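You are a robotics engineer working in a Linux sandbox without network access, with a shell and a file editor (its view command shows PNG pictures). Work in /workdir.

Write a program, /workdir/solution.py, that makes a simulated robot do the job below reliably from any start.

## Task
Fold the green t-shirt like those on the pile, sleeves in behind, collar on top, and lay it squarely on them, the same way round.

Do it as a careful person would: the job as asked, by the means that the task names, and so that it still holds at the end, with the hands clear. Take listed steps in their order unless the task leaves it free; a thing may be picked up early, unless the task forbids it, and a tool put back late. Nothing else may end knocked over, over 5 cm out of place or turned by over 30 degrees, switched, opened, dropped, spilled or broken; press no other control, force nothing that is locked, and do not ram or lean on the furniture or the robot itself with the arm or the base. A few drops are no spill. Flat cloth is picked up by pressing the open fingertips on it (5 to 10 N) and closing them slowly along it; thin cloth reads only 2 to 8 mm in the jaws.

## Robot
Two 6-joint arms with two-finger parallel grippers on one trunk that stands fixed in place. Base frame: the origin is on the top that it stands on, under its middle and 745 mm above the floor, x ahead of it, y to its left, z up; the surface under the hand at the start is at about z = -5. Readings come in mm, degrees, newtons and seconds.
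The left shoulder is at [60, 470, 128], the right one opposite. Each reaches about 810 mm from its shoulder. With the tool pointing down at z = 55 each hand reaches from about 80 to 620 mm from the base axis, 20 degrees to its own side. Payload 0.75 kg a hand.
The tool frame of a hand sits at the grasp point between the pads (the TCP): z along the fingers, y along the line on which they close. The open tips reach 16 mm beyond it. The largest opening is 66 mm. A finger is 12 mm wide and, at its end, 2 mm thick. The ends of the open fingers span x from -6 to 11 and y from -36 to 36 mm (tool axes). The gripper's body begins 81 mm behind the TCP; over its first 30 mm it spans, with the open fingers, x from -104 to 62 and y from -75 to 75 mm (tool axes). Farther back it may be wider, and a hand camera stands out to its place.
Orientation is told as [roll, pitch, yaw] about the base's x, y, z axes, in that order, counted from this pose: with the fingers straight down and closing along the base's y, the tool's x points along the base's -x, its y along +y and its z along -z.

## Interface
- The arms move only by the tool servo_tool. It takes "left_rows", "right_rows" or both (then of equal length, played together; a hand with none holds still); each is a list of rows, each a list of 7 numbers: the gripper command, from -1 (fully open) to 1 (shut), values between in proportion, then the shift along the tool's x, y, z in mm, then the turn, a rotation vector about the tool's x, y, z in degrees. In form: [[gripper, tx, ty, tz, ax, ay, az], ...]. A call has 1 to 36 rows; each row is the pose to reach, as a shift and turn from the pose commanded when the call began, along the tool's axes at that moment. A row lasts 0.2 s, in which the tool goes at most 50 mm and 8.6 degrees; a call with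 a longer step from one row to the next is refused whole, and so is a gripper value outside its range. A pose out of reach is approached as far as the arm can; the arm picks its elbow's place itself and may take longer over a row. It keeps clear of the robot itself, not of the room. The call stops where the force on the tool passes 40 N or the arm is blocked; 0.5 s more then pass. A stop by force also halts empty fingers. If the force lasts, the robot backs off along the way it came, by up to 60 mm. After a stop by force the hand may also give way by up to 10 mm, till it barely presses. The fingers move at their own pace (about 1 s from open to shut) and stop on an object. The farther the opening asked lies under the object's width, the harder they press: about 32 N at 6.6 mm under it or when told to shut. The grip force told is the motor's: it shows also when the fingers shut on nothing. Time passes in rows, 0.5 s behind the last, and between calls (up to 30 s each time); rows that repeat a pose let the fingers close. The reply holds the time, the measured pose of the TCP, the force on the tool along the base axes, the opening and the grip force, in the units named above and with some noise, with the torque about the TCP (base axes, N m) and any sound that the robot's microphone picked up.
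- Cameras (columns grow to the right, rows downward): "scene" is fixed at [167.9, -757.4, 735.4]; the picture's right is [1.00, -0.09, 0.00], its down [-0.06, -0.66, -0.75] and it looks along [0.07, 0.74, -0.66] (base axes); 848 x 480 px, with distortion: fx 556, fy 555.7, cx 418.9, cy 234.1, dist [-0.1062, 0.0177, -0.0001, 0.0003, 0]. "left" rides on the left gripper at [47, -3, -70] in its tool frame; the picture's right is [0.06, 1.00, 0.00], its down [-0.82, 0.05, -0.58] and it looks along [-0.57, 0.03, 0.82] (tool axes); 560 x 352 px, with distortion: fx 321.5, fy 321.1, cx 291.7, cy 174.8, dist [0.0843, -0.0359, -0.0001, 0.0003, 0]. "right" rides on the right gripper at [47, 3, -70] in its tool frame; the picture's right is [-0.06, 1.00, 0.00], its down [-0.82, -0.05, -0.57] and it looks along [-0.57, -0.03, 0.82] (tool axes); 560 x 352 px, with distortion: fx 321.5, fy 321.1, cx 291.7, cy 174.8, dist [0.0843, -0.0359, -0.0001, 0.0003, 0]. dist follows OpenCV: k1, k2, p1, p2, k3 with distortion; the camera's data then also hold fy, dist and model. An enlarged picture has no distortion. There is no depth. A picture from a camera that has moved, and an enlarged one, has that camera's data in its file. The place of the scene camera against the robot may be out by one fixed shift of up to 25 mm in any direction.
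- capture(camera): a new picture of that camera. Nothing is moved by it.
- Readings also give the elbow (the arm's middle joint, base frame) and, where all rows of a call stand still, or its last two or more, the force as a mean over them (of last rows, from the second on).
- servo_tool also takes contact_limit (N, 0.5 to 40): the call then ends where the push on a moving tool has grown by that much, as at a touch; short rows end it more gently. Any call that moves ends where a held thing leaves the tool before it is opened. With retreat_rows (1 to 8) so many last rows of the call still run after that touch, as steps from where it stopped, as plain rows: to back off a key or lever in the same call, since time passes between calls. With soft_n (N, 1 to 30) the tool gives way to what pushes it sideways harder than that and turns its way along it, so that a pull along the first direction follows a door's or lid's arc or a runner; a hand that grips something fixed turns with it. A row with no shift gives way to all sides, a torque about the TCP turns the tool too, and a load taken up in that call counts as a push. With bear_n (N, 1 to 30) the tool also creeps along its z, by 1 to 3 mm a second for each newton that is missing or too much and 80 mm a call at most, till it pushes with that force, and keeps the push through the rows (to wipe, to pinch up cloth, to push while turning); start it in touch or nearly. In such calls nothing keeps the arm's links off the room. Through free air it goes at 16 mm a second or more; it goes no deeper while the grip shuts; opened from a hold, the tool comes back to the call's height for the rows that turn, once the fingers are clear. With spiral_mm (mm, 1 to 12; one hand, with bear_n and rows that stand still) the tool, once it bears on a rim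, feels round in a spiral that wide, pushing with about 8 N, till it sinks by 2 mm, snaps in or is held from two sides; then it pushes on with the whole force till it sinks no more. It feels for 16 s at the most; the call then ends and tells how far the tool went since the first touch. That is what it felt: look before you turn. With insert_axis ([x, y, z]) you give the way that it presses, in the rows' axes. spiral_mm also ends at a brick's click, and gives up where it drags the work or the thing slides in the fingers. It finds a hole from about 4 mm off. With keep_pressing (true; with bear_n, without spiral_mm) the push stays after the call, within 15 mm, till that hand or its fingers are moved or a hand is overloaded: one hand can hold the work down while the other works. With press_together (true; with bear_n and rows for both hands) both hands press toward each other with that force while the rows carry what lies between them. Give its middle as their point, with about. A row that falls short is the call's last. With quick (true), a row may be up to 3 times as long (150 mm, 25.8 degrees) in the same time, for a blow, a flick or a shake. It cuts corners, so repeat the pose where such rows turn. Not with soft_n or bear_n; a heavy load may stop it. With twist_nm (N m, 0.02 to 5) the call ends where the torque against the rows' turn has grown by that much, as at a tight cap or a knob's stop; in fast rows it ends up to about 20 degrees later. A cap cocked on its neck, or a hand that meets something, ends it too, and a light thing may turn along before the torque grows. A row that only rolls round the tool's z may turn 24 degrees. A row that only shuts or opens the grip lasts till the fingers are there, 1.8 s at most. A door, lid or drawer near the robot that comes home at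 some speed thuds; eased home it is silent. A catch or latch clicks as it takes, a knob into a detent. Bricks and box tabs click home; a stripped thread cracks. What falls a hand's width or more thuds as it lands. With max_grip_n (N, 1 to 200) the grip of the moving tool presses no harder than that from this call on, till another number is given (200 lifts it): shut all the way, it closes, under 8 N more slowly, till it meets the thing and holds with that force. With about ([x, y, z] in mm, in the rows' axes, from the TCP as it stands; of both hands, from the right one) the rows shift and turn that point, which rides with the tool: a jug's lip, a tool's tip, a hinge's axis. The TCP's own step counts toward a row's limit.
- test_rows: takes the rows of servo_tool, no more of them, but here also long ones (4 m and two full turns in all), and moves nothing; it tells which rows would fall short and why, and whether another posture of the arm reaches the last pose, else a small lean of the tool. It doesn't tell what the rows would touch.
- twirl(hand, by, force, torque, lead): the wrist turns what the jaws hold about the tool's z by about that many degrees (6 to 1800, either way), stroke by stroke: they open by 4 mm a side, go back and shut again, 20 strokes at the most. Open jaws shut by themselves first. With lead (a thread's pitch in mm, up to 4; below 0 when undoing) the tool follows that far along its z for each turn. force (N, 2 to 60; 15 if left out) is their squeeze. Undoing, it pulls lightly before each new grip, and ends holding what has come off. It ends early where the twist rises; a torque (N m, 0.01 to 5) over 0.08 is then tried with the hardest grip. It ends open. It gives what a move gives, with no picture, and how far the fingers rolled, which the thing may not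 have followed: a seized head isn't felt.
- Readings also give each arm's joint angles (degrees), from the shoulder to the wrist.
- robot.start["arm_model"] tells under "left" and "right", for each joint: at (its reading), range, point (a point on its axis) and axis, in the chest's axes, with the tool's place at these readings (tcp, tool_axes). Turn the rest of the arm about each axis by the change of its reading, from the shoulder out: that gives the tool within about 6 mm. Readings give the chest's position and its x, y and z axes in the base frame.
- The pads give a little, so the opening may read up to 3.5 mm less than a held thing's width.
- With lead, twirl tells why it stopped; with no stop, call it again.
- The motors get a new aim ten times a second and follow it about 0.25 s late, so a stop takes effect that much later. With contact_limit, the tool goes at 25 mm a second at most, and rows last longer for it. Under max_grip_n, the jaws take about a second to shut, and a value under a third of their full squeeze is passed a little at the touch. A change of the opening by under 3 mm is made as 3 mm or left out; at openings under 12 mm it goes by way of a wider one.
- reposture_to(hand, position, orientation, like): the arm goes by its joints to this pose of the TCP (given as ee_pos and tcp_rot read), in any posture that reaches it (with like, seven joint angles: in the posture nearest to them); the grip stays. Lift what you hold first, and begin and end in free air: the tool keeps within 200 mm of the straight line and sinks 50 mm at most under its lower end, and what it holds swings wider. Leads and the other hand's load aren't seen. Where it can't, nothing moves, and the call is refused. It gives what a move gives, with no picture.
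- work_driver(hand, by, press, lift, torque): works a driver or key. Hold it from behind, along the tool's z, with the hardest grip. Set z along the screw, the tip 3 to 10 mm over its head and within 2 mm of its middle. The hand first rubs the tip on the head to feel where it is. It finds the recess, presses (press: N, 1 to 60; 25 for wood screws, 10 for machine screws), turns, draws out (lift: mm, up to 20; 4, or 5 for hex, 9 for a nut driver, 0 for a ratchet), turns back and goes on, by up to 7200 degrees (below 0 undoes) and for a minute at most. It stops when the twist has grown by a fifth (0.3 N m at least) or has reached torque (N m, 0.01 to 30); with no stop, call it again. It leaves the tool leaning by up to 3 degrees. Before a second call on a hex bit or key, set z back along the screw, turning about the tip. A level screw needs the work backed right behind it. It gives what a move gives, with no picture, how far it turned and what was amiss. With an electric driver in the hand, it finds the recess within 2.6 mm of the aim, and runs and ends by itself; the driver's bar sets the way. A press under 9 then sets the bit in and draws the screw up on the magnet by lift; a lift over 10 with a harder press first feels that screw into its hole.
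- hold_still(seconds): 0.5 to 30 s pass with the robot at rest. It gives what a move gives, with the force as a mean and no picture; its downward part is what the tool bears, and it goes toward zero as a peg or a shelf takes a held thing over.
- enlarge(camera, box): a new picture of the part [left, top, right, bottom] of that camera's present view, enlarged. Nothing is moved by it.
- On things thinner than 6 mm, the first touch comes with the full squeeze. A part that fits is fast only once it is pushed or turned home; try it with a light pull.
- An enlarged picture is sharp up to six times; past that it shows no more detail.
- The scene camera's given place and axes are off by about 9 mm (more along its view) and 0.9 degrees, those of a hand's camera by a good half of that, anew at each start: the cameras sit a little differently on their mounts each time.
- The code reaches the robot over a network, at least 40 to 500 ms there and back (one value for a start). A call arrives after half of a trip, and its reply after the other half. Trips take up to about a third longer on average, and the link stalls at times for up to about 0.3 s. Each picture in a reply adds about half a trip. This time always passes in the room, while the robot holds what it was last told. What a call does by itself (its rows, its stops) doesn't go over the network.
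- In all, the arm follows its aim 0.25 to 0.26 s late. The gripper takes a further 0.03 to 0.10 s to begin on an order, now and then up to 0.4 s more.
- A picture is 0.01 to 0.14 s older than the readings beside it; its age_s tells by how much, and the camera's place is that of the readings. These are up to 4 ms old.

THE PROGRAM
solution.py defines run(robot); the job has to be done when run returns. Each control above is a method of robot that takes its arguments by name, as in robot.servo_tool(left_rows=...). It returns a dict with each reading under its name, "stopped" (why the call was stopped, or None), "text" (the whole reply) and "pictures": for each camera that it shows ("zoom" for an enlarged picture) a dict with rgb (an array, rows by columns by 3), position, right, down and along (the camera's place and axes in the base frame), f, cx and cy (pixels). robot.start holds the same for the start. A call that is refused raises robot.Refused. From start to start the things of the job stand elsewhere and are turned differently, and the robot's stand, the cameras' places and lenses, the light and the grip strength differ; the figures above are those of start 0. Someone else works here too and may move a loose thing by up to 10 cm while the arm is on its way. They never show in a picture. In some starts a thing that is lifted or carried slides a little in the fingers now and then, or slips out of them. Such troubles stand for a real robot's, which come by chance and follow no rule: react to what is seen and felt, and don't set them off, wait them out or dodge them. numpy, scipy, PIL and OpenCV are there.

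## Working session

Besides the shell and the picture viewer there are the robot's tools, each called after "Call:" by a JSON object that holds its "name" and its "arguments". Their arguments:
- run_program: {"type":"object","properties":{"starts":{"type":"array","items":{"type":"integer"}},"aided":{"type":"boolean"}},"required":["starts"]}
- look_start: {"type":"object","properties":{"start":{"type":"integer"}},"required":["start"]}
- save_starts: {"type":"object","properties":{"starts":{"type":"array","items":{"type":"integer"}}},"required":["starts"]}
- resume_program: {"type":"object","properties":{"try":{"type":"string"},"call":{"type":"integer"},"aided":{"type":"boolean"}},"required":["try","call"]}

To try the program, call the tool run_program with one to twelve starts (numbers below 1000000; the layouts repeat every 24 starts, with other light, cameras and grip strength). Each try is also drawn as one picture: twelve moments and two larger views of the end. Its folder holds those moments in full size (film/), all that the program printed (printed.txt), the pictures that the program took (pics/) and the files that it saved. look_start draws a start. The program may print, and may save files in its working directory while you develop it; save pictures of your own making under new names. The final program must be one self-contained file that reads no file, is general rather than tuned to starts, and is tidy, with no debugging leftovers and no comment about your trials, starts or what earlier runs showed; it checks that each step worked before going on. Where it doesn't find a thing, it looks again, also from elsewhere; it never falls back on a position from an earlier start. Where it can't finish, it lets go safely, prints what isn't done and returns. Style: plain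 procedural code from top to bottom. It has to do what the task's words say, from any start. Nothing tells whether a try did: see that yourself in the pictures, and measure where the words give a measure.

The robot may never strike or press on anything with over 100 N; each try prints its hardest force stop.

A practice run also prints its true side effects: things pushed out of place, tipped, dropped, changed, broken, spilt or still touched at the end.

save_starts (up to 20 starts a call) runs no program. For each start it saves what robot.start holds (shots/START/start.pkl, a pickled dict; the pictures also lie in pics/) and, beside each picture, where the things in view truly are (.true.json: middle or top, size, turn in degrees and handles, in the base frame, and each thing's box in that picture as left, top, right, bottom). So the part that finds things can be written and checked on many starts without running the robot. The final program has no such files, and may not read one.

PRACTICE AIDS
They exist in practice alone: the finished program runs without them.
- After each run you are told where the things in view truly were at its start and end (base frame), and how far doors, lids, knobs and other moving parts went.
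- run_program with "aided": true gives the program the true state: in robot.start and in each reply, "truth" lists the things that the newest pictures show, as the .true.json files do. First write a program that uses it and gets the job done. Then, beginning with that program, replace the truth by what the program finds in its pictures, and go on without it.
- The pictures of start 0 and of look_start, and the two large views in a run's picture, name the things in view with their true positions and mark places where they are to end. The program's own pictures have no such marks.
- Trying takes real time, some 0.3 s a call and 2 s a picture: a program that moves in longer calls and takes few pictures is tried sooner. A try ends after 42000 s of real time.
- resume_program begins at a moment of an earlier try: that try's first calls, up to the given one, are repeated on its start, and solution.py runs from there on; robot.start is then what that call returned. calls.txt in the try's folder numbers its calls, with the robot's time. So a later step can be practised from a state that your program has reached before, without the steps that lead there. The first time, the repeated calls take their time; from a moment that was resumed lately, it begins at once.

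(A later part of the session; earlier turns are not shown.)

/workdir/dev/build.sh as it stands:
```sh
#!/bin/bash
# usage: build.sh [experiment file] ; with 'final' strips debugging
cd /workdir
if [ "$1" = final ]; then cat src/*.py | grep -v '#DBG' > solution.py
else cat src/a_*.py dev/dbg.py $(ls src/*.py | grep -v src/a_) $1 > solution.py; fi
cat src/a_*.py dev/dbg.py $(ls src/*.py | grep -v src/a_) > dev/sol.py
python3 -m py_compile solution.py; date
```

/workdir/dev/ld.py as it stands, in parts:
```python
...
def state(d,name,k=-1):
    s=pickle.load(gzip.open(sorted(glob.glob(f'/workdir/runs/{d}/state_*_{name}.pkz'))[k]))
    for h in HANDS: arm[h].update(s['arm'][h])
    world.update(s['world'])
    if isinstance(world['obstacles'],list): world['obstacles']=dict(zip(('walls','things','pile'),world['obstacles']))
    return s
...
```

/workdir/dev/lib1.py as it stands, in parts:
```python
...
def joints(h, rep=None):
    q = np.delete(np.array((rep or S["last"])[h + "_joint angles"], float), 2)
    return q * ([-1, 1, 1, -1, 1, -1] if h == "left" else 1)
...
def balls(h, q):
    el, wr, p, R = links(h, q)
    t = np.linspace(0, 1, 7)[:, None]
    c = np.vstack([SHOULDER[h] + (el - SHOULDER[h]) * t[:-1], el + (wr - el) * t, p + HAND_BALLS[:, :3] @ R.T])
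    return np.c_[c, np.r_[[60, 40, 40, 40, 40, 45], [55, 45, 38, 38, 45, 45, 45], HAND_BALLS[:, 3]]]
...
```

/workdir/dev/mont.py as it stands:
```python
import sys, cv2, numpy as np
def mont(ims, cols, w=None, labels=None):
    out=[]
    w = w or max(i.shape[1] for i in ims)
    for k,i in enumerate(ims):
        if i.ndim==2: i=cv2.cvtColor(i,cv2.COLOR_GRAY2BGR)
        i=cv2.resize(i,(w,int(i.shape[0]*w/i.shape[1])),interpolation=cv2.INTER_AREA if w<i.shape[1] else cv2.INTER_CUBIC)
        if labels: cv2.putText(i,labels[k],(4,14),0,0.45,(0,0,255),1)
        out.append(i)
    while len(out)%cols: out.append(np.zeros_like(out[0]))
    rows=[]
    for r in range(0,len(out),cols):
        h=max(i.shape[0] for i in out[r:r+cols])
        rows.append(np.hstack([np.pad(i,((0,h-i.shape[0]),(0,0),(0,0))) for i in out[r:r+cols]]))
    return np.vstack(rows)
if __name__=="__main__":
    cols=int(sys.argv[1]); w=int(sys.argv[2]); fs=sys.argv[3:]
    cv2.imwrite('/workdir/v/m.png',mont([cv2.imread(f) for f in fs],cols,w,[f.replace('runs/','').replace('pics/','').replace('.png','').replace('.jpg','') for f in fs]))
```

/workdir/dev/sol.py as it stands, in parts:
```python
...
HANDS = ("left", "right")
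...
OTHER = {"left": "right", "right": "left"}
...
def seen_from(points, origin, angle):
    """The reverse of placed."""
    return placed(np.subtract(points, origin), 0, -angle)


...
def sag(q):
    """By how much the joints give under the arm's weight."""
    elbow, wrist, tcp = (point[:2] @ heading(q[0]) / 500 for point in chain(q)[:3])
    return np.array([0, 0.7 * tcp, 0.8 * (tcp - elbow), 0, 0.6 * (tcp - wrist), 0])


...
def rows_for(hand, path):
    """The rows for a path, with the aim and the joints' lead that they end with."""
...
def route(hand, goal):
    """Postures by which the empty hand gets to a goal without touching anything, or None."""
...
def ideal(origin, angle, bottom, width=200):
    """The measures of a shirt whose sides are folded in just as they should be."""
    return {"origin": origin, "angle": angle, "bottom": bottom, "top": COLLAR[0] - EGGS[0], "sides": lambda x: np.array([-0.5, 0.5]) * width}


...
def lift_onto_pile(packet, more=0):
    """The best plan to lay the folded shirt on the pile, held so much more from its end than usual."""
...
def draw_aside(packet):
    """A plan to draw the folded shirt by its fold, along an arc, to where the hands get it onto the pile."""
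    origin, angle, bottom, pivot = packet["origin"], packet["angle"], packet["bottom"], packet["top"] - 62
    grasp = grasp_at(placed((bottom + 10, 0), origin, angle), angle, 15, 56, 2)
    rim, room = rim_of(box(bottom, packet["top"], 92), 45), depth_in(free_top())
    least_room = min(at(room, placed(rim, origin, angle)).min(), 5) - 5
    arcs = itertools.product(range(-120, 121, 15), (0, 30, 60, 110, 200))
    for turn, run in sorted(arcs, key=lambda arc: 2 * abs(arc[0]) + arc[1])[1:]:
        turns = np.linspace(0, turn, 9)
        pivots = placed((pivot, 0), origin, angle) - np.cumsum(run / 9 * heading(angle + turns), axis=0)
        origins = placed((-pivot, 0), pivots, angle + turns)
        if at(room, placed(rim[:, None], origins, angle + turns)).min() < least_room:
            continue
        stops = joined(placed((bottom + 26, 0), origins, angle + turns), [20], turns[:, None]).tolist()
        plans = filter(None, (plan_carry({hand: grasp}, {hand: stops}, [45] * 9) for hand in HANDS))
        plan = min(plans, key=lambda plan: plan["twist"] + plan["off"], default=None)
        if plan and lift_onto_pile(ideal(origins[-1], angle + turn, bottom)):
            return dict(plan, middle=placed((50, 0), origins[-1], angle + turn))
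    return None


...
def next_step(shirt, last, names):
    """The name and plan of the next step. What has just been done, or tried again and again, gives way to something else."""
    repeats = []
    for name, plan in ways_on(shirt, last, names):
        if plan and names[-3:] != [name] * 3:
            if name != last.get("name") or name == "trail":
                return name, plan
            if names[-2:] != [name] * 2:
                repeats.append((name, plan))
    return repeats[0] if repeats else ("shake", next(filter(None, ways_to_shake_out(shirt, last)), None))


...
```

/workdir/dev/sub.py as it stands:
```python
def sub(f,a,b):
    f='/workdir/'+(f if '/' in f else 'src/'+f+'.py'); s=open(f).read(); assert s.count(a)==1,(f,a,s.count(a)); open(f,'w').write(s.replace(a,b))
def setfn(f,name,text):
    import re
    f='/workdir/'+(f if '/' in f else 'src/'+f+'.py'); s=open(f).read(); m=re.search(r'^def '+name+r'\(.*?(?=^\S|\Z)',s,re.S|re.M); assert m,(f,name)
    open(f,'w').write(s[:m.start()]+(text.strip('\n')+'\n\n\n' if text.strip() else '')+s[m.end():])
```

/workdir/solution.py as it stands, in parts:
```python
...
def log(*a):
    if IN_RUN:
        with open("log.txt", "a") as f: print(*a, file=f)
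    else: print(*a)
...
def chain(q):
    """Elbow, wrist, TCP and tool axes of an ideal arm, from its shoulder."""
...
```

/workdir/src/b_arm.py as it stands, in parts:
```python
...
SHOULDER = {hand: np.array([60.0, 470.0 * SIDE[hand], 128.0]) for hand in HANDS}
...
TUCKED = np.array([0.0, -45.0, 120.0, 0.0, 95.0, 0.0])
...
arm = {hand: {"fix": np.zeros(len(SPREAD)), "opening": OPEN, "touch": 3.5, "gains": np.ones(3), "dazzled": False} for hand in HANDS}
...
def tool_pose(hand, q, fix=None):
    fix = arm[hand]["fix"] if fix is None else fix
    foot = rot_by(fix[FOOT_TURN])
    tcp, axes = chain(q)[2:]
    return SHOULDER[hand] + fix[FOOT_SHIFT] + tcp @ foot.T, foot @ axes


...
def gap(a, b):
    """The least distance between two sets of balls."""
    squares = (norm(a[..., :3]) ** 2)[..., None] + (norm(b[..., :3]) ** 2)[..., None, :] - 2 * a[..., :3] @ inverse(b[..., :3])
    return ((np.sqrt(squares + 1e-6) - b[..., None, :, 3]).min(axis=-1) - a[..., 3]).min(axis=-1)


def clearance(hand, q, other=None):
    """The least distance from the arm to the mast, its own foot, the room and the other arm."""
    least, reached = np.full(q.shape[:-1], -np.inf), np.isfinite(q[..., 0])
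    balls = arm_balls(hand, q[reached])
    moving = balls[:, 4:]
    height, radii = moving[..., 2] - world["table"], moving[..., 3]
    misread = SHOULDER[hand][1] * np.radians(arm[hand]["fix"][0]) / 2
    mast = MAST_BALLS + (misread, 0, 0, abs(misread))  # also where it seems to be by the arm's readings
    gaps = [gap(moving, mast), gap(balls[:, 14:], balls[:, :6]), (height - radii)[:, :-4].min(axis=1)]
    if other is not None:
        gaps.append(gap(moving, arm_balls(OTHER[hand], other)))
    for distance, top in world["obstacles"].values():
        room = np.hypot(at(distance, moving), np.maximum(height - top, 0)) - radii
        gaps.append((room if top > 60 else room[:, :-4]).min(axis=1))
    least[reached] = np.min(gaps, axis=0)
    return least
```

View /workdir/v/m.png

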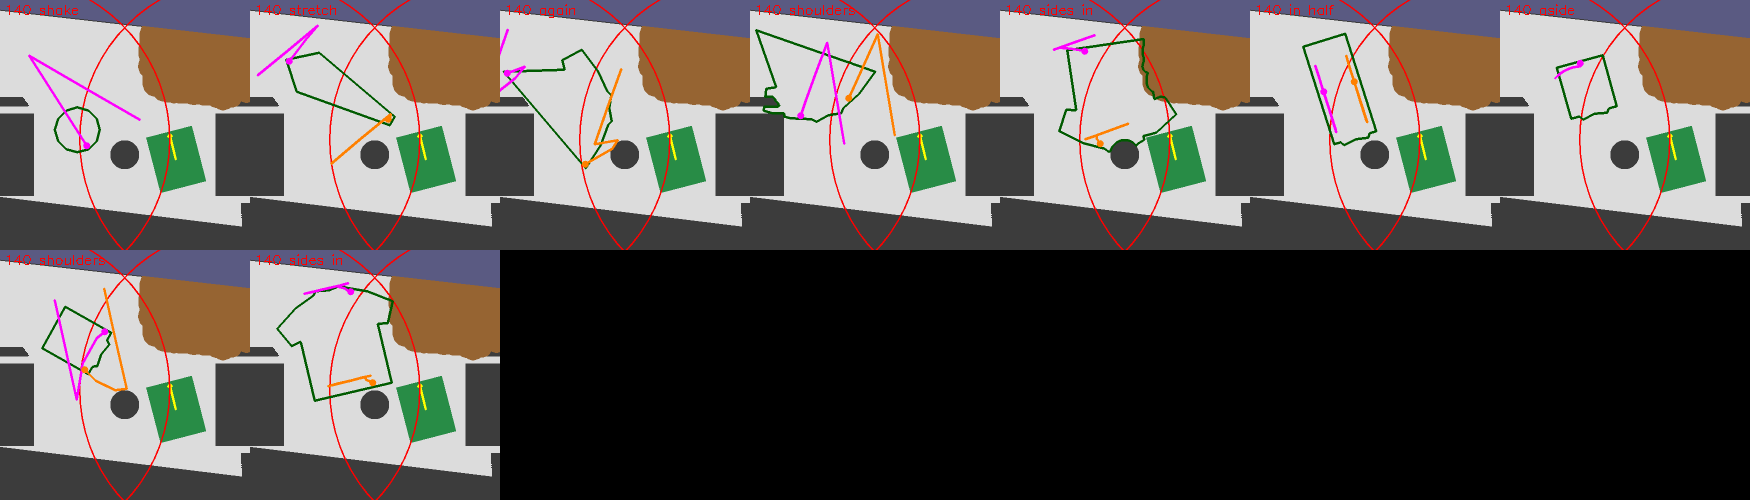

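```bash
cd /workdir; grep -A35 CRASH /tmp/mock.txt | tail -9 | cut -c1-200; sed -n 15,40p dev/mock.py | cut -c1-220; export OMP_NUM_THREADS=1; cat > /tmp/e6.py <<'E'
exec(open('/workdir/dev/sub.py').read())
sub('j_main','or name == "trail":','or name in ("trail", "aside"):')
sub('i_fold','if plan and lift_onto_pile(ideal(origins[-1], angle + turn, bottom)):','if plan and all(lift_onto_pile(ideal(origins[i], angle + turns[i], bottom)) for i in (-1, -2)):')
E
python3 /tmp/e6.py; dev/build.sh dev/e13.py; timeout 560 python3 -u dev/ideal.py 140,143,123,132,138,131 "range(2)" | cut -c1-250
```

```text
  File "/workdir/dev/mock.py", line 34, in servo_tool
    last=r; q=s.ik(h,o+f@r[1:4],f@S.rot_by(r[4:])); s.q[h]=q+S.sag(q); w=(1-r[0])*33
              ~~~~^^^^^^^^^^^^^^^^^^^^^^^^^^^^^^^^
  File "/workdir/dev/mock.py", line 21, in ik
    f=S.arm[h]['fix']; R=S.JOINT_RANGE; S.arm[h]['fix']=0*f; S.JOINT_RANGE=R+[-12,12]; q=S.solve(h,tcp+S.SHOULDER[h],axes); S.arm[h]['fix']=f; S.JOINT_RANGE=R; assert np.isfinite(q[0]); return q
                                                                                                                                                                       ~~~~~~~~~~~^^^^^^
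AssertionError

real 69.54846262931824 sim 303.4999999999999
    def reply(s):
        r=dict(stopped=None,text='',time_s=s.t,pictures={})
        for h in S.HANDS:
            m=-S.SIDE[h]; r[h+'_joint angles']=np.insert(s.floor(h)*[m,1,1,m,1,m],2,0).tolist(); r[h+'_width']=s.w[h]; r[h+'_wrist_force']=[0,0,0]; r[h+'_gripper_force']=30*(s.w[h]<7)
        return r
    def ik(s,h,tcp,axes):
        f=S.arm[h]['fix']; R=S.JOINT_RANGE; S.arm[h]['fix']=0*f; S.JOINT_RANGE=R+[-12,12]; q=S.solve(h,tcp+S.SHOULDER[h],axes); S.arm[h]['fix']=f; S.JOINT_RANGE=R; assert np.isfinite(q[0]); return q
    def reposture_to(s,hand,position,orientation,like): return s.reply()
    def floor(s,h):
        t,a=S.chain(s.q[h])[2:]; d=S.world['table']+3-s.tip(h)[2]
        return s.ik(h,t+[0,0,d],a) if d>0 else s.q[h]
    def tip(s,h): t,a=S.tool_pose(h,s.q[h]+S.arm[h]['fix'][:6]); return t+a@S.TIP
    def servo_tool(s,quick=False,left_rows=None,right_rows=None,**kw):
        k=3 if quick else 1; rel={}
        for h,rows in (('left',left_rows),('right',right_rows)):
            if not rows: continue
            assert len(rows)<=36; o,f=S.chain(s.q[h]-S.sag(s.q[h]))[2:]; last=np.zeros(7)
            for r in map(np.array,rows):
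                if S.norm(r[1:4]-last[1:4])>50*k or S.norm(S.turn_of(S.rot_by(last[4:]).T@S.rot_by(r[4:])))>8.6*k or abs(r[0])>1: raise s.Refused(f'{r} {last}')
                last=r; q=s.ik(h,o+f@r[1:4],f@S.rot_by(r[4:])); s.q[h]=q+S.sag(q); w=(1-r[0])*33
                if w<1 and h not in s.held and s.w[h]>1 and S.norm(s.xy-s.tip(h)[:2]).min()<10: s.held[h]=[s.tip(h)]
                if h in s.held: s.held[h].append(s.tip(h))
                if w>9 and h in s.held: rel[h]=np.array(s.held.pop(h))
                s.w[h]=8. if h in s.held else w
        s.t+=.5+.2*len(left_rows or right_rows)
        if rel: s.cloth(list(rel.values()))
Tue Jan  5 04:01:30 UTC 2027
143 shake(70,0,4s) stretch2(55,-36,3s) again(55,-6,3s) shoulders(70,-49,1s) sides(40,-48,19s) in(10,0,1s) onto(55,0,10s)
143 shake(30,0,0s) stretch2(30,-41,1s) again(55,-53,2s) shoulders(70,-36,1s) sides(40,-55,7s) shoulders(70,-99,2s) sides(30,-35,12s) in(40,0,1s) onto(30,0,5s)
140 shake(40,0,4s) stretch2(30,4,3s) again(55,44,3s) shoulders(55,-42,1s) sides(40,-41,7s) in(10,0,1s) aside(0,0,18s) onto(40,0,7s)
140 shake(40,0,0s) stretch2(30,5,1s) again(40,-144,2s) left(55,42,3s) sides(30,6,21s) in(40,0,1s) onto(40,0,6s)
123 shake(55,0,4s) stretch2(30,-5,3s) again(10,-33,3s) shoulders(55,-57,1s) sides(40,-37,8s) in(20,0,1s) onto(20,0,3s)
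123 shake(55,0,0s) stretch2(30,5,1s) again(10,-41,3s) shoulders(55,-57,1s) sides(40,-38,13s) in(30,0,1s) onto(20,0,2s)
132 shake(55,0,4s) stretch2(30,-98,3s) shake(55,0,0s) FAILED {lpinch: 8, r: 2} OPTION right side -1 None OPTION right side 1 None
132 shake(55,0,0s) stretch2(30,-110,1s) shoulders(85,-133,2s) sides(0,-77,13s) in(40,0,1s) shoulders(70,-102,1s) sides(10,-69,14s) in(30,0,1s) aside(0,0,12s) LONG
131 shake(55,0,4s) stretch2(40,68,3s) again(30,71,3s) shoulders(55,39,1s) sides(40,40,4s) in(30,0,1s) onto(0,0,1s)
131 shake(55,0,0s) stretch2(40,68,1s) again(20,26,2s) shoulders(55,44,1s) sides(40,25,7s) in(30,0,1s) onto(0,0,1s)
138 shake(40,0,4s) stretch2(10,-13,4s) again(55,40,3s) shoulders(70,-100,1s) sides(0,-80,11s) in(40,0,1s) shoulders(40,-48,2s) sides(0,-78,51s) in(40,0,1s) LONG
138 shake(40,0,0s) stretch2(10,-14,1s) again(40,-15,2s) left(40,-48,2s) left(40,-56,3s) shake(40,0,3s) FAILED {mast: 337, all: 37, lpinch: 2} CHORD 1 -261.30217903894373 0.0 [-150.   158.4] CHORD -1 -261.4893676562531 0.0 [-150.   158.4] OPTION hem 1
```

```bash
cd /workdir; grep -n -B3 -A4 REFUSED /tmp/mock.txt | cut -c1-130 | head -30; grep -B12 CRASH /tmp/mock.txt | cut -c1-130; grep -c REFUSED runs/04[45]*/log.txt | grep -v ':0'
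```

```text
  #0 go_to t=279.9 r [  -5.4 -303.7  327.9] err [-0.2 -1.9 -2.6] F [0, 0, 0] w 66.0 g 0 real 0
PILE 35.999999999999986 [-0.  0.]
  #0 go_to t=282.4 r [ 139.3 -208.2  427.7] err [1.1 1.4 0.1] F [0, 0, 0] w 66.0 g 0 real 1
  #0 go_to t=283.9 r [ 143.1 -339.1  262.2] err [ 0.2 -2.8 -1.8] F [0, 0, 0] w 66.0 g 0 real 1
  #0 go_to t=286.2 l [254.  193.4 390.1] err [-0.6 -2.7  1.1] F [0, 0, 0] w 66.0 g 0 real 0
  #0 go_to t=288.5 l [ 45.3 117.5 350.3] err [-2.2 -1.1  0.7] F [0, 0, 0] w 66.0 g 0 real 1
  #0 go_to t=290.0 l [ 77.4 316.2 264.9] err [-0.6  2.5 -1.6] F [0, 0, 0] w 66.0 g 0 real 1
  #0 go_to t=292.9 r [ 447.4 -126.4  400.3] err [ 1.5 -0.5 -2.4] F [0, 0, 0] w 66.0 g 0 real 0
  #0 go_to t=295.0 r [ 181.7 -374.1  262.2] err [-0.5 -2.9 -1.5] F [0, 0, 0] w 66.0 g 0 real 1
  #0 go_to t=298.3 l [206.3 488.  380.4] err [-1.  -0.5  4.5] F [0, 0, 0] w 66.0 g 0 real 0
  #0 go_to t=301.4 l [552.8 233.4 338.5] err [-0.1 -3.2 -0.7] F [0, 0, 0] w 66.0 g 0 real 1
  #0 go_to t=303.5 l [205.7 417.5 264.8] err [-2.2  1.3 -1.4] F [0, 0, 0] w 66.0 g 0 real 1
CRASH Traceback (most recent call last):
```

```bash
cd /workdir; export OMP_NUM_THREADS=1; cp solution.py /tmp/keep.py; cat >> solution.py <<'E'
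_drive=drive
def drive(paths):
    try: return _drive(paths)
    except AssertionError:
        for h,p in paths.items():
            for q,o in p: log("ROW",h,q,chain(q)[1])
        raise
E
cd /tmp/mk; timeout 400 python3 -u /workdir/dev/mock.py 018_start2 130,90,0 > /tmp/mock.txt 2>&1; cp /tmp/keep.py /workdir/solution.py; grep ^ROW /tmp/mock.txt | awk 'NR%2' | head -30
```

```text
ROW right [ 48.9 -45.6 117.9   3.   96.8 155.9] [ 74.6  85.4 344. ]
ROW right [ 70.5 -46.8 113.7   8.9 100.5 153.6] [ 32.8  92.4 366.8]
ROW right [ 92.1 -48.1 109.5  14.8 104.2 151.3] [ -2.9  80.4 388.4]
ROW right [113.7 -49.3 105.4  20.7 107.8 149. ] [-24.3  55.4 408.6]
ROW right [135.3 -50.5 101.2  26.6 111.5 146.7] [-27.3  27.  427.2]
ROW right [156.9 -51.8  97.   32.5 115.2 144.4] [-13.2   5.6 444.1]
ROW right [167.7 -52.4  94.9  35.5 117.  143.3] [ -1.7   0.4 451.7]
ROW right [167.7 -52.4  94.9  35.5 117.  143.3] [ -1.7   0.4 451.7]
ROW right [167.7 -52.4  94.9  35.5 117.  143.3] [ -1.7   0.4 451.7]
```

```bash
cd /workdir; export OMP_NUM_THREADS=1; cat > /tmp/e6.py <<'E'
exec(open('/workdir/dev/sub.py').read())
sub('b_arm','''    gaps = [gap(moving, mast), gap(balls[:, 14:], balls[:, :6]), (height - radii)[:, :-4].min(axis=1)]
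''','''    wrist_out = seen_from(balls[:, 14, :2], SHOULDER[hand][:2], q[reached][:, 0])[:, 0]
    gaps = [gap(moving, mast), gap(balls[:, 14:], balls[:, :6]), (height - radii)[:, :-4].min(axis=1), wrist_out - 15]
''')
sub('b_arm','to the mast, its own foot, the room','to the mast, its own foot and axis, the room')
E
python3 /tmp/e6.py; dev/build.sh dev/e13.py; cat > /tmp/t.py <<'E'
exec(open('/workdir/dev/ld.py').read())
Q=np.array([l.split()[3:9] for f in glob.glob('/workdir/runs/04[145]*/joints.txt') for l in open(f)],float)
r=seen_from(chain(Q)[1][:,:2],0,Q[:,0])[:,0]; print(len(r),np.sort(r)[:30])
E
python3 /tmp/t.py; cd /tmp/mk; timeout 400 python3 -u /workdir/dev/mock.py 018_start2 130,90,0 > /tmp/mock.txt 2>&1;  grep -E '^(STEP|CRASH|Trouble)' /tmp/mock.txt; cd /workdir; cp -r src dev/src_046; df -h . | tail -1
```

```text
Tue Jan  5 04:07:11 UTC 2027
16481 [-138.9 -138.4 -124.7 -124.3 -112.1 -111.4   -4.8   -4.    -2.7   -2.7   -1.6   -1.6   -1.5   -1.2   -1.2   -1.2   -1.2   -0.4    1.4    1.4    3.1    3.1    3.5    3.5    4.5    4.5    5.3    5.3
    5.4    5.4]
STEP sidesin True
STEP inhalf True
STEP onto True
STEP <pre8.59> True
STEP <10.16> True
Trouble the shirt is not to be found within reach on the table
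/dev/vda        252G   27G   55G  33% /
```

```bash
cd /workdir; export OMP_NUM_THREADS=1; ls dev/src_046 | tr '\n' ' '; diff -r src dev/src_046 && echo same; cat > /tmp/t.py <<'E'
exec(open('/workdir/dev/ld.py').read())
import collections
C=collections.Counter(); neg=[]
for f in glob.glob('/workdir/runs/04[145]*/joints.txt'):
    for l in open(f):
        w=l.split(); q=np.array(w[3:9],float); t=np.array(w[9:15],float)
        r=seen_from(chain(q)[1][:2],0,q[0])[0]
        if r<45: C[f.split('/')[-2],w[1]]+=1
        if r<-20: neg.append((f.split('/')[-2],w[0],w[1],w[2],q,t,round(r)))
print(C)
for n in neg: print(*n)
E
python3 /tmp/t.py
```

```text
a_head.py b_arm.py c_move.py d_cam.py e_survey.py f_carry.py g_shirt.py h_spread.py i_fold.py j_main.py same
Counter({('044_start108', 'go_to'): 27, ('044_start99', 'go_to'): 26, ('045_start123', 'go_to'): 19, ('045_start132', 'go_to'): 18, ('041_start51', 'go_to'): 17, ('041_start60', 'go_to'): 16, ('045_start121', 'go_to'): 16, ('045_start126', 'go_to'): 15, ('044_start111', 'go_to'): 13, ('041_start49', 'go_to'): 8, ('044_start100', 'go_to'): 6, ('045_start140', 'go_to'): 5, ('044_start119', 'go_to'): 4, ('045_start128', 'go_to'): 4, ('045_start120', 'go_to'): 3, ('044_start103', 'go_to'): 3, ('041_start62', 'go_to'): 3, ('044_start105', 'go_to'): 3, ('041_start58', 'go_to'): 2, ('041_start56', 'go_to'): 2, ('041_start48', 'go_to'): 2, ('045_start143', 'go_to'): 2, ('045_start131', 'go_to'): 2, ('044_start114', 'go_to'): 2, ('041_start65', 'go_to'): 2, ('045_start130', 'go_to'): 2, ('041_start64', 'go_to'): 2, ('044_start116', 'go_to'): 1, ('044_start108', 'play'): 1, ('044_start98', 'go_to'): 1})
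041_start56 176 go_to right [  82.4  -89.7  125.5  -25.9   65.3 -123.4] [  82.4  -89.7  125.5  -25.9   65.3 -123.4] -124
041_start56 178 go_to right [  82.8  -90.   125.8  -26.1   65.5 -123.1] [  82.9  -90.   125.8  -25.9   65.6 -123.1] -125
045_start120 158 go_to right [  38.6  -88.5  127.   -22.6   72.1 -104. ] [  38.6  -88.5  127.   -22.6   72.1 -104. ] -111
045_start120 160 go_to right [  38.4  -88.7  127.2  -22.6   72.  -104. ] [  38.2  -88.7  127.2  -22.4   72.1 -104.3] -112
044_start119 143 go_to right [ 90.4 -89.8 122.2  25.8 113.3  -9.2] [ 90.4 -89.8 122.2  25.8 113.3  -9.2] -139
044_start119 145 go_to right [ 91.1 -89.8 122.3  25.3 113.4  -8.8] [ 91.1 -89.9 122.3  25.3 113.4  -8.7] -138
```

```bash
cd /workdir; grep -E -A2 '^  #(15[5-9]|16[0-3]) ' runs/045_start120/log.txt | cut -c1-260 | head -24; awk '$1>=156 && $1<=163' runs/045_start120/joints.txt
```

```text
  #155 pinch t=286.4 r [387.1  -9.2   8.7] err [-0.1  3.4  4.4] F [-2.0, -1.9, 8.5] w 2.6 g 33.6 real 80
  #155 pinch t=286.4 l [378.8 454.   12.6] err [ 0.3 -3.   3.6] F [0.0, -2.6, 13.5] w 3.6 g 33.0 real 80
  #156 play t=292.0 r [473.6 -53.   18.4] err [-9.6  3.8  1.1] F [-4.6, -7.5, 2.0] w 2.4 g 33.0 real 162
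  #156 play t=292.0 l [313.3 375.5  23.4] err [-0.6 -1.1  2.6] F [-4.3, 0.1, -0.3] w 3.4 g 33.3 real 162
  #157 play t=298.4 r [479.6 -56.9  92.7] err [-0.9  0.7 -0.6] F [-9.2, -8.6, -1.3] w 26.4 g 0.0 real 162
  #157 play t=298.4 l [313.3 375.5  93.4] err [-0.5 -0.8 -1.9] F [-0.2, -0.1, -2.8] w 26.4 g 0.1 real 162
  #158 go_to t=301.7 r [ 155.6 -483.4  367.8] err [0. 0. 0.] F [0.8, -0.7, 2.8] w 66.0 g 0.0 real 7
   >> ["right hand out of reach, approached as far as the arm can: row 13 (row 13: the arm would meet the robot's body; short by 19.0 mm and 3.0 degrees)"]
  #159 go_to t=303.3 l [205.6 414.4 265. ] err [-4.3  0.2 -2.2] F [0.3, -0.5, -3.0] w 66.0 g 0.1 real 2
RESULT True
  #160 go_to t=304.1 r [ 155.2 -484.   367.7] err [-0.4  0.2 -0.5] F [3.0, -0.2, -0.5] w 66.0 g 0.0 real 1
  #161 go_to t=307.2 r [ 270.2 -136.6  330.4] err [-0.7  1.   3.9] F [-3.9, -4.4, -3.6] w 66.0 g 0.0 real 3
  #163 go_to t=309.9 r [  63.2 -221.3  330.7] err [ 1.9 -3.2  2.8] F [-0.1, 2.4, 3.0] w 66.0 g 0.0 real 3
PILE 32.999999999999964 [-0.2 -0.3]
  #165 go_to t=311.8 r [   7.  -321.2  262.1] err [-1.2  0.2 -0.9] F [-2.3, 2.1, 2.9] w 66.0 g 0.1 real 3
156 play right 57.27 50.62 58.04 -41.34 70.51 -106.59 58.13 49.49 59.75 -40.87 69.91 -106.0
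156 play left -19.87 -1.37 135.23 0.11 46.22 121.3 -20.01 -1.71 134.96 -0.13 46.99 121.51
157 play right 46.86 48.03 40.5 -7.51 84.8 -130.84 46.93 47.59 41.45 -7.37 84.01 -131.0
157 play left -19.89 -10.34 128.68 0.09 61.74 121.31 -20.01 -10.01 128.76 -0.03 61.59 121.61
158 go_to right 38.63 -88.51 127.05 -22.57 72.11 -104.0 38.63 -88.51 127.05 -22.57 72.11 -104.0
159 go_to left -19.89 -45.0 120.0 0.0 95.0 121.31 -20.61 -46.01 120.86 0.17 94.99 120.81
160 go_to right 38.43 -88.71 127.15 -22.57 72.01 -104.0 38.23 -88.71 127.15 -22.37 72.11 -104.3
161 go_to right 64.43 -7.04 81.98 -13.82 82.27 -149.65 64.43 -6.81 80.95 -13.47 82.91 -149.9
163 go_to right 111.3 -41.3 113.91 -28.24 77.05 -150.93 110.93 -41.91 113.65 -27.87 77.51 -151.6
```

```bash
cd /workdir; export OMP_NUM_THREADS=1; cat > /tmp/e6.py <<'E'
exec(open('/workdir/dev/sub.py').read())
sub('b_arm','''q[reached][:, 0])[:, 0]
''','''q[reached][:, 0])[:, 0].clip(21)
''')
E
python3 /tmp/e6.py; dev/build.sh dev/e13.py; cat > /tmp/t.py <<'E'
exec(open('/workdir/dev/ld.py').read())
sol.log=lambda *a:None
tot=bad=slow=0
for d in ('041_start56','045_start120','044_start119','045_start132','045_start140','044_start108'):
    state(d,'shirt',1); Q={h:TUCKED for h in HANDS}; L=[l.split() for l in open(f'/workdir/runs/{d}/joints.txt')]
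    last={}
    for w in L:
        h=w[2]; q=np.array(w[3:9],float)
        if w[1]=='go_to' and last.get(h)=='play':
            for k in HANDS: arm[k]['q']=Q[k]
            g=np.r_[np.clip(Q[h][0],-110,110),TUCKED[1:5],Q[h][5]]; t=time.time(); r=route(h,g); tot+=1
            if r is None or time.time()-t>.08: print(d,w[0],h,r is not None,round(time.time()-t,2),Q[h],clearance(h,Q[h],Q[OTHER[h]]))
        Q[h]=q; last[h]=w[1]
print(tot)
E
timeout 500 python3 /tmp/t.py
```

```text
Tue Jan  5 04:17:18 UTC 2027
263
```

```bash
cd /workdir; export OMP_NUM_THREADS=1; cat > /tmp/t.py <<'E'
exec(open('/workdir/dev/ld.py').read())
sol.log=lambda *a:None
state('045_start120','shirt',1); h='right'
arm[h].update(q=np.array([46.86,48.03,40.5,-7.51,84.8,-130.84])); arm['left']['q']=np.array([-19.89,-10.34,128.68,0.09,61.74,121.31]); q=arm[h]['q']
arm[h].update(aim=chain(q-arm[h]['fix'][:6]-sag(q))[2:],lead=np.zeros(6))
g=np.r_[q[0],TUCKED[1:5],q[5]]; r=route(h,g); print(len(r),clearance(h,q,arm['left']['q']))
for x,row in zip(r,rows_for(h,[(x,66) for x in r])[0]): print(x,tool_pose(h,x)[0],clearance(h,x))
E
timeout 500 python3 /tmp/t.py; for d in 041_start56:176 044_start119:143; do n=${d#*:}; awk -v n=$n '$1>=n-1 && $1<=n' runs/${d%:*}/joints.txt | cut -c1-70;  grep -A1 "^  #$n " runs/${d%:*}/log.txt | cut -c1-200; done
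```

```text
18 19.792151862671467
[  51.6   48.1   37.4   -9.    80.  -129. ] [463.9  -6.  113.9] 56.0613405853954
[  56.4   48.2   34.2  -10.5   75.3 -127.2] [441.1  43.8 138.7] 99.47485415170752
[  61.2   48.3   31.1  -12.    70.5 -125.4] [411.2  91.  166.8] 146.12390631496018
[  66.    48.3   28.   -13.5   65.8 -123.6] [374.4 134.3 198.1] 146.94955931119927
[  66.    48.3   28.   -13.5   65.8 -123.6] [374.4 134.3 198.1] 146.94955931119927
[  66.    35.7   39.7  -12.4   70.4 -128. ] [351.2  88.2 248.2] 167.07185017089736
[  66.    23.1   51.5  -11.4   75.  -132.4] [323.1  31.8 289.1] 181.6861240576591
[  66.1   10.5   63.2  -10.4   79.6 -136.8] [291.2 -32.5 318.5] 192.24583711215567
[  66.1   -2.1   74.9   -9.3   84.2 -141.2] [ 256.5 -102.1  335. ] 185.55091045521635
[  66.1  -14.7   86.7   -8.3   88.8 -145.6] [ 220.6 -174.2  337.7] 175.75673975874992
[  66.2  -27.3   98.4   -7.2   93.5 -150. ] [ 184.8 -245.8  326.6] 165.8817761669603
[  66.2  -39.9  110.1   -6.2   98.1 -154.4] [ 150.4 -314.   302.1] 120.8998841802339
[  66.2  -39.9  110.1   -6.2   98.1 -154.4] [ 150.4 -314.   302.1] 120.8998841802339
[  59.8  -41.6  113.4   -4.1   97.  -146.6] [ 157.4 -327.6  288.8] 115.70756541508763
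[  53.3  -43.3  116.7   -2.1   96.  -138.7] [ 162.4 -340.9  275.4] 110.43032190547464
[  46.9  -45.   120.     0.    95.  -130.8] [ 165.7 -353.7  262. ] 105.07306986256715
[  46.9  -45.   120.     0.    95.  -130.8] [ 165.7 -353.7  262. ] 105.07306986256715
[  46.9  -45.   120.     0.    95.  -130.8] [ 165.7 -353.7  262. ] 105.07306986256715
175 play right 54.66 50.42 46.86 -13.45 44.5 -129.05 54.58 50.78 48.09
175 play left -25.51 20.37 88.44 -0.2 71.11 144.52 -25.6 21.13 88.34 0
176 go_to right 82.38 -89.72 125.49 -25.95 65.28 -123.43 82.38 -89.72 
  #176 go_to t=355.2 r [ 147.2 -426.8  407.2] err [0. 0. 0.] F [-0.2, 1.0, 2.5] w 65.8 g 0.1 real 12
   >> ["right hand out of reach, approached as far as the arm can: row 15 (row 15: the arm would meet the robot's body; short by 13.0 mm and 3.0 degrees)"]
142 play right 95.5 49.71 40.11 12.29 75.26 -25.14 95.76 51.03 39.8 12
142 play left 7.68 -26.76 143.27 0.11 63.51 24.76 7.96 -26.28 143.41 -
143 go_to right 90.36 -89.77 122.2 25.76 113.3 -9.15 90.36 -89.77 122.
  #143 go_to t=279.3 r [ -19.5 -513.1  287. ] err [0. 0. 0.] F [-1.4, -0.3, 4.5] w 65.8 g 0.1 real 8
   >> ["right hand out of reach, approached as far as the arm can: row 15 (row 15: the arm would meet the robot's body; short by 21.0 mm and 1.0 degrees)"]
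```

```bash
cd /workdir; rm -rf dev/src_046; cp -r src dev/src_046; dev/build.sh dev/e13.py; cd /tmp/mk; OMP_NUM_THREADS=1 timeout 400 python3 -u /workdir/dev/mock.py 018_start2 130,90,0 > /tmp/mock.txt 2>&1;  grep -E '^(STEP|CRASH|Trouble)' /tmp/mock.txt
```

```text
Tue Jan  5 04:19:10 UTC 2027
STEP sidesin True
STEP inhalf True
STEP onto True
STEP <pre8.59> True
STEP <10.16> True
Trouble the shirt is not to be found within reach on the table
```

Call:
{"name": "run_program", "arguments": {"starts": [170,171,172,173,175,177,180,184,186,188,191,130], "aided": true}}

```text
start 170: the program ran to its end; ended at 3192 s after 1668 calls; force stops 0; side effects: none; picture: runs/049_start170/film.png
truly, at the start (base frame, mm): green t-shirt middle [170.0, 157.0, 21.0], its own corners (two of the hem, then the upper outer ends) [[118.0, 137.0, 2.0], [174.0, 162.0, 1.0], [198.0, 93.0, 1.0], [134.0, 275.0, 1.0]], the middle of its top edge [218.0, 188.0, 1.0], 22% lying open; washing basket middle [465.0, -379.0, 65.0], turned -92.0 degrees; folded green t-shirt middle [99.0, -192.0, 31.0], turned -96.0 degrees; folded green t-shirt middle [97.0, -201.0, 10.0], turned -98.0 degrees
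truly, at the end (base frame, mm): green t-shirt middle [111.0, -161.0, 54.0], its own corners (two of the hem, then the upper outer ends) [[164.0, -117.0, 43.0], [149.0, -253.0, 42.0], [173.0, -126.0, 58.0], [164.0, -197.0, 42.0]], the middle of its top edge [221.0, -178.0, 42.0], 27% lying open
Not done: cut off.

start 171: the program ran to its end; ended at 2393 s after 1162 calls; force stops 0; side effects: none; picture: runs/049_start171/film.png
truly, at the start (base frame, mm): green t-shirt middle [84.0, -240.0, 12.0], its own corners (two of the hem, then the upper outer ends) [[126.0, -204.0, -7.0], [81.0, -247.0, -8.0], [35.0, -189.0, -8.0], [157.0, -339.0, -8.0]], the middle of its top edge [49.0, -286.0, -8.0], 22% lying open
truly, at the end (base frame, mm): green t-shirt middle [50.0, 211.0, 44.0], its own corners (two of the hem, then the upper outer ends) [[-2.0, 123.0, 38.0], [-51.0, 235.0, 43.0], [33.0, 147.0, 55.0], [-16.0, 200.0, 42.0]], the middle of its top edge [-47.0, 159.0, 34.0], 29% lying open; folded green t-shirt middle [37.0, 231.0, 22.0], turned 120.0 degrees; folded green t-shirt middle [39.0, 228.0, 1.0], turned 110.0 degrees
Not done: cut off.

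start 172: the program ran to its end; ended at 2472 s after 1057 calls; force stops 0; side effects: none; picture: runs/049_start172/film.png
truly, at the start (base frame, mm): green t-shirt middle [157.0, 136.0, 21.0], its own corners (two of the hem, then the upper outer ends) [[108.0, 111.0, 3.0], [161.0, 142.0, 1.0], [192.0, 75.0, 1.0], [109.0, 249.0, 1.0]], the middle of its top edge [202.0, 173.0, 2.0], 22% lying open; folded green t-shirt middle [198.0, -208.0, 31.0], turned -90.0 degrees; folded green t-shirt middle [200.0, -212.0, 10.0], turned -93.0 degrees; washing basket middle [474.0, -320.0, 65.0], turned -93.0 degrees
truly, at the end (base frame, mm): green t-shirt middle [191.0, -203.0, 58.0], its own corners (two of the hem, then the upper outer ends) [[207.0, -160.0, 43.0], [235.0, -238.0, 43.0], [243.0, -171.0, 51.0], [235.0, -263.0, 72.0]], the middle of its top edge [302.0, -186.0, 43.0], 27% lying open; folded green t-shirt middle [198.0, -208.0, 31.0], turned -90.0 degrees; folded green t-shirt middle [200.0, -212.0, 10.0], turned -93.0 degrees; washing basket middle [474.0, -320.0, 65.0], turned -93.0 degrees
The shirt is folded and lies on the pile.

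start 173: the program ran to its end; ended at 3249 s after 1356 calls; force stops 0; side effects: none; picture: runs/049_start173/film.png
truly, at the start (base frame, mm): green t-shirt middle [125.0, 191.0, 21.0], its own corners (two of the hem, then the upper outer ends) [[73.0, 170.0, 3.0], [129.0, 196.0, 1.0], [154.0, 127.0, 1.0], [86.0, 308.0, 1.0]], the middle of its top edge [172.0, 224.0, 1.0], 22% lying open; washing basket middle [583.0, -278.0, 65.0], turned -78.0 degrees; folded green t-shirt middle [170.0, -216.0, 31.0], turned -99.0 degrees; folded green t-shirt middle [166.0, -224.0, 10.0], turned -102.0 degrees; porch cactus middle [494.0, 739.0, 80.0], turned -82.0 degrees
truly, at the end (base frame, mm): green t-shirt middle [160.0, -206.0, 56.0], its own corners (two of the hem, then the upper outer ends) [[201.0, -168.0, 42.0], [205.0, -279.0, 43.0], [208.0, -151.0, 67.0], [185.0, -225.0, 50.0]], the middle of its top edge [265.0, -222.0, 49.0], 27% lying open; folded green t-shirt middle [170.0, -216.0, 31.0], turned -99.0 degrees; folded green t-shirt middle [166.0, -224.0, 10.0], turned -102.0 degrees
The shirt is folded and lies on the pile.

start 175: the program ran to its end; ended at 2687 s after 1084 calls; force stops 0; side effects: none; picture: runs/049_start175/film.png
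truly, at the start (base frame, mm): green t-shirt middle [142.0, 130.0, 19.0], its own corners (two of the hem, then the upper outer ends) [[93.0, 104.0, 0.0], [146.0, 136.0, -1.0], [179.0, 71.0, -2.0], [90.0, 242.0, -1.0]], the middle of its top edge [185.0, 169.0, -1.0], 22% lying open; washing basket middle [540.0, -311.0, 62.0], turned -85.0 degrees; folded green t-shirt middle [166.0, -179.0, 28.0], turned -85.0 degrees; folded green t-shirt middle [168.0, -185.0, 7.0], turned -87.0 degrees
truly, at the end (base frame, mm): green t-shirt middle [160.0, -170.0, 53.0], its own corners (two of the hem, then the upper outer ends) [[193.0, -126.0, 40.0], [187.0, -221.0, 40.0], [201.0, -113.0, 65.0], [197.0, -194.0, 52.0]], the middle of its top edge [273.0, -152.0, 40.0], 28% lying open; folded green t-shirt middle [166.0, -179.0, 28.0], turned -85.0 degrees; folded green t-shirt middle [168.0, -185.0, 7.0], turned -87.0 degrees
The shirt is folded and lies on the pile.

start 177: the program ran to its end; ended at 2576 s after 1209 calls; force stops 0; side effects: none; picture: runs/049_start177/film.png
truly, at the start (base frame, mm): green t-shirt middle [99.0, 229.0, 15.0], its own corners (two of the hem, then the upper outer ends) [[44.0, 222.0, -4.0], [104.0, 234.0, -5.0], [112.0, 161.0, -6.0], [90.0, 352.0, -5.0]], the middle of its top edge [153.0, 250.0, -5.0], 22% lying open; washing basket middle [524.0, -251.0, 58.0], turned -80.0 degrees; folded green t-shirt middle [165.0, -208.0, 24.0], turned -88.0 degrees; folded green t-shirt middle [165.0, -220.0, 3.0], turned -91.0 degrees
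truly, at the end (base frame, mm): green t-shirt middle [166.0, -190.0, 46.0], its own corners (two of the hem, then the upper outer ends) [[232.0, -150.0, 36.0], [228.0, -275.0, 48.0], [236.0, -167.0, 50.0], [212.0, -218.0, 47.0]], the middle of its top edge [272.0, -164.0, 36.0], 30% lying open
Not done: cut off.

start 180: the program ran to its end; ended at 2169 s after 1029 calls; force stops 0; side effects: none; picture: runs/049_start180/film.png
truly, at the start (base frame, mm): green t-shirt middle [68.0, -156.0, 19.0], its own corners (two of the hem, then the upper outer ends) [[118.0, -133.0, 0.0], [63.0, -161.0, -1.0], [36.0, -93.0, -2.0], [110.0, -271.0, -1.0]], the middle of its top edge [21.0, -190.0, -1.0], 22% lying open
truly, at the end (base frame, mm): green t-shirt middle [178.0, -46.0, 11.0], its own corners (two of the hem, then the upper outer ends) [[301.0, -108.0, -6.0], [103.0, -56.0, -2.0], [173.0, -114.0, 12.0], [148.0, -92.0, 9.0]], the middle of its top edge [143.0, -145.0, -1.0], 31% lying open; folded green t-shirt middle [-54.0, 214.0, 28.0], turned 129.0 degrees; folded green t-shirt middle [-58.0, 225.0, 7.0], turned 126.0 degrees
Not done: cut off.

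start 184: the program ran to its end; ended at 3140 s after 1273 calls; force stops 0; side effects: none; picture: runs/049_start184/film.png
truly, at the start (base frame, mm): green t-shirt middle [49.0, 179.0, 14.0], its own corners (two of the hem, then the upper outer ends) [[-1.0, 155.0, -5.0], [53.0, 185.0, -6.0], [82.0, 117.0, -7.0], [3.0, 293.0, -6.0]], the middle of its top edge [94.0, 215.0, -6.0], 22% lying open; washing basket middle [481.0, -293.0, 57.0], turned -77.0 degrees
truly, at the end (base frame, mm): green t-shirt middle [167.0, 129.0, 8.0], its own corners (two of the hem, then the upper outer ends) [[274.0, 146.0, 1.0], [180.0, 92.0, -6.0], [208.0, 112.0, 4.0], [194.0, 63.0, 15.0]], the middle of its top edge [235.0, 48.0, -6.0], 29% lying open; folded green t-shirt middle [35.0, -207.0, 24.0], turned -72.0 degrees; folded green t-shirt middle [39.0, -201.0, 2.0], turned -71.0 degrees
Not done: cut off.

start 186: the program ran to its end; ended at 2397 s after 1111 calls; force stops 0; side effects: none; picture: runs/049_start186/film.png
truly, at the start (base frame, mm): green t-shirt middle [18.0, 234.0, 17.0], its own corners (two of the hem, then the upper outer ends) [[-25.0, 199.0, -1.0], [21.0, 240.0, -3.0], [64.0, 181.0, -3.0], [-51.0, 336.0, -3.0]], the middle of its top edge [55.0, 279.0, -3.0], 22% lying open; washing basket middle [516.0, -193.0, 61.0], turned -73.0 degrees; folded green t-shirt middle [198.0, -172.0, 27.0], turned -79.0 degrees; folded green t-shirt middle [199.0, -182.0, 6.0], turned -82.0 degrees
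truly, at the end (base frame, mm): green t-shirt middle [173.0, -183.0, 51.0], its own corners (two of the hem, then the upper outer ends) [[241.0, -131.0, 39.0], [236.0, -270.0, 39.0], [215.0, -126.0, 60.0], [220.0, -195.0, 44.0]], the middle of its top edge [290.0, -159.0, 39.0], 28% lying open; folded green t-shirt middle [179.0, -203.0, 27.0], turned -89.0 degrees; folded green t-shirt middle [193.0, -193.0, 6.0], turned -84.0 degrees; porch cactus middle [353.0, 815.0, 76.0], turned -77.0 degrees
Not done: cut off.

start 188: the program ran to its end; ended at 3247 s after 1294 calls; force stops 0; side effects: none; picture: runs/049_start188/film.png
truly, at the start (base frame, mm): green t-shirt middle [28.0, 181.0, 15.0], its own corners (two of the hem, then the upper outer ends) [[-27.0, 179.0, -4.0], [34.0, 184.0, -5.0], [34.0, 111.0, -5.0], [34.0, 303.0, -5.0]], the middle of its top edge [84.0, 194.0, -5.0], 22% lying open; washing basket middle [341.0, -313.0, 59.0], turned -93.0 degrees
truly, at the end (base frame, mm): green t-shirt middle [-9.0, -225.0, 51.0], its own corners (two of the hem, then the upper outer ends) [[71.0, -193.0, 39.0], [68.0, -266.0, 41.0], [31.0, -159.0, 55.0], [23.0, -253.0, 44.0]], the middle of its top edge [101.0, -209.0, 35.0], 26% lying open; washing basket middle [341.0, -313.0, 59.0], turned -93.0 degrees; folded green t-shirt middle [-15.0, -211.0, 25.0], turned -76.0 degrees; folded green t-shirt middle [-14.0, -217.0, 4.0], turned -79.0 degrees
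Not done: cut off.

start 191: the program ran to its end; ended at 2482 s after 1127 calls; force stops 0; side effects: none; picture: runs/049_start191/film.png
truly, at the start (base frame, mm): green t-shirt middle [-11.0, 150.0, 21.0], its own corners (two of the hem, then the upper outer ends) [[-66.0, 151.0, 3.0], [-5.0, 153.0, 1.0], [-9.0, 80.0, 1.0], [1.0, 272.0, 1.0]], the middle of its top edge [46.0, 161.0, 2.0], 22% lying open; washing basket middle [326.0, -312.0, 65.0], turned -91.0 degrees; porch cactus middle [466.0, 700.0, 80.0], turned -95.0 degrees; folded green t-shirt middle [-43.0, -234.0, 31.0], turned -65.0 degrees
truly, at the end (base frame, mm): green t-shirt middle [223.0, 185.0, 7.0], its own corners (two of the hem, then the upper outer ends) [[208.0, 7.0, 14.0], [381.0, 46.0, 7.0], [297.0, 377.0, 28.0], [20.0, 115.0, 14.0]], the middle of its top edge [133.0, 332.0, 1.0], 76% lying open; folded green t-shirt middle [-43.0, -234.0, 31.0], turned -65.0 degrees; folded green t-shirt middle [-42.0, -246.0, 10.0], turned -68.0 degrees; washing basket middle [326.0, -312.0, 65.0], turned -91.0 degrees
Not done: cut off.

start 130: the program ran to its end; ended at 2791 s after 1322 calls; force stops 0; side effects: none; picture: runs/049_start130/film.png
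truly, at the start (base frame, mm): green t-shirt middle [155.0, 143.0, 18.0], its own corners (two of the hem, then the upper outer ends) [[101.0, 130.0, -1.0], [160.0, 148.0, -2.0], [175.0, 76.0, -2.0], [135.0, 265.0, -2.0]], the middle of its top edge [207.0, 168.0, -2.0], 22% lying open; folded green t-shirt middle [117.0, -155.0, 28.0], turned -82.0 degrees; folded green t-shirt middle [117.0, -167.0, 7.0], turned -85.0 degrees; porch cactus middle [387.0, 770.0, 77.0], turned -78.0 degrees; washing basket middle [541.0, -240.0, 62.0], turned -74.0 degrees
truly, at the end (base frame, mm): green t-shirt middle [302.0, 173.0, 4.0], its own corners (two of the hem, then the upper outer ends) [[312.0, -73.0, 5.0], [153.0, 69.0, -2.0], [187.0, 289.0, -2.0], [552.0, 145.0, 2.0]], the middle of its top edge [384.0, 343.0, -1.0], 79% lying open; folded green t-shirt middle [117.0, -155.0, 28.0], turned -82.0 degrees; folded green t-shirt middle [117.0, -167.0, 7.0], turned -85.0 degrees
Not done: cut off.
```

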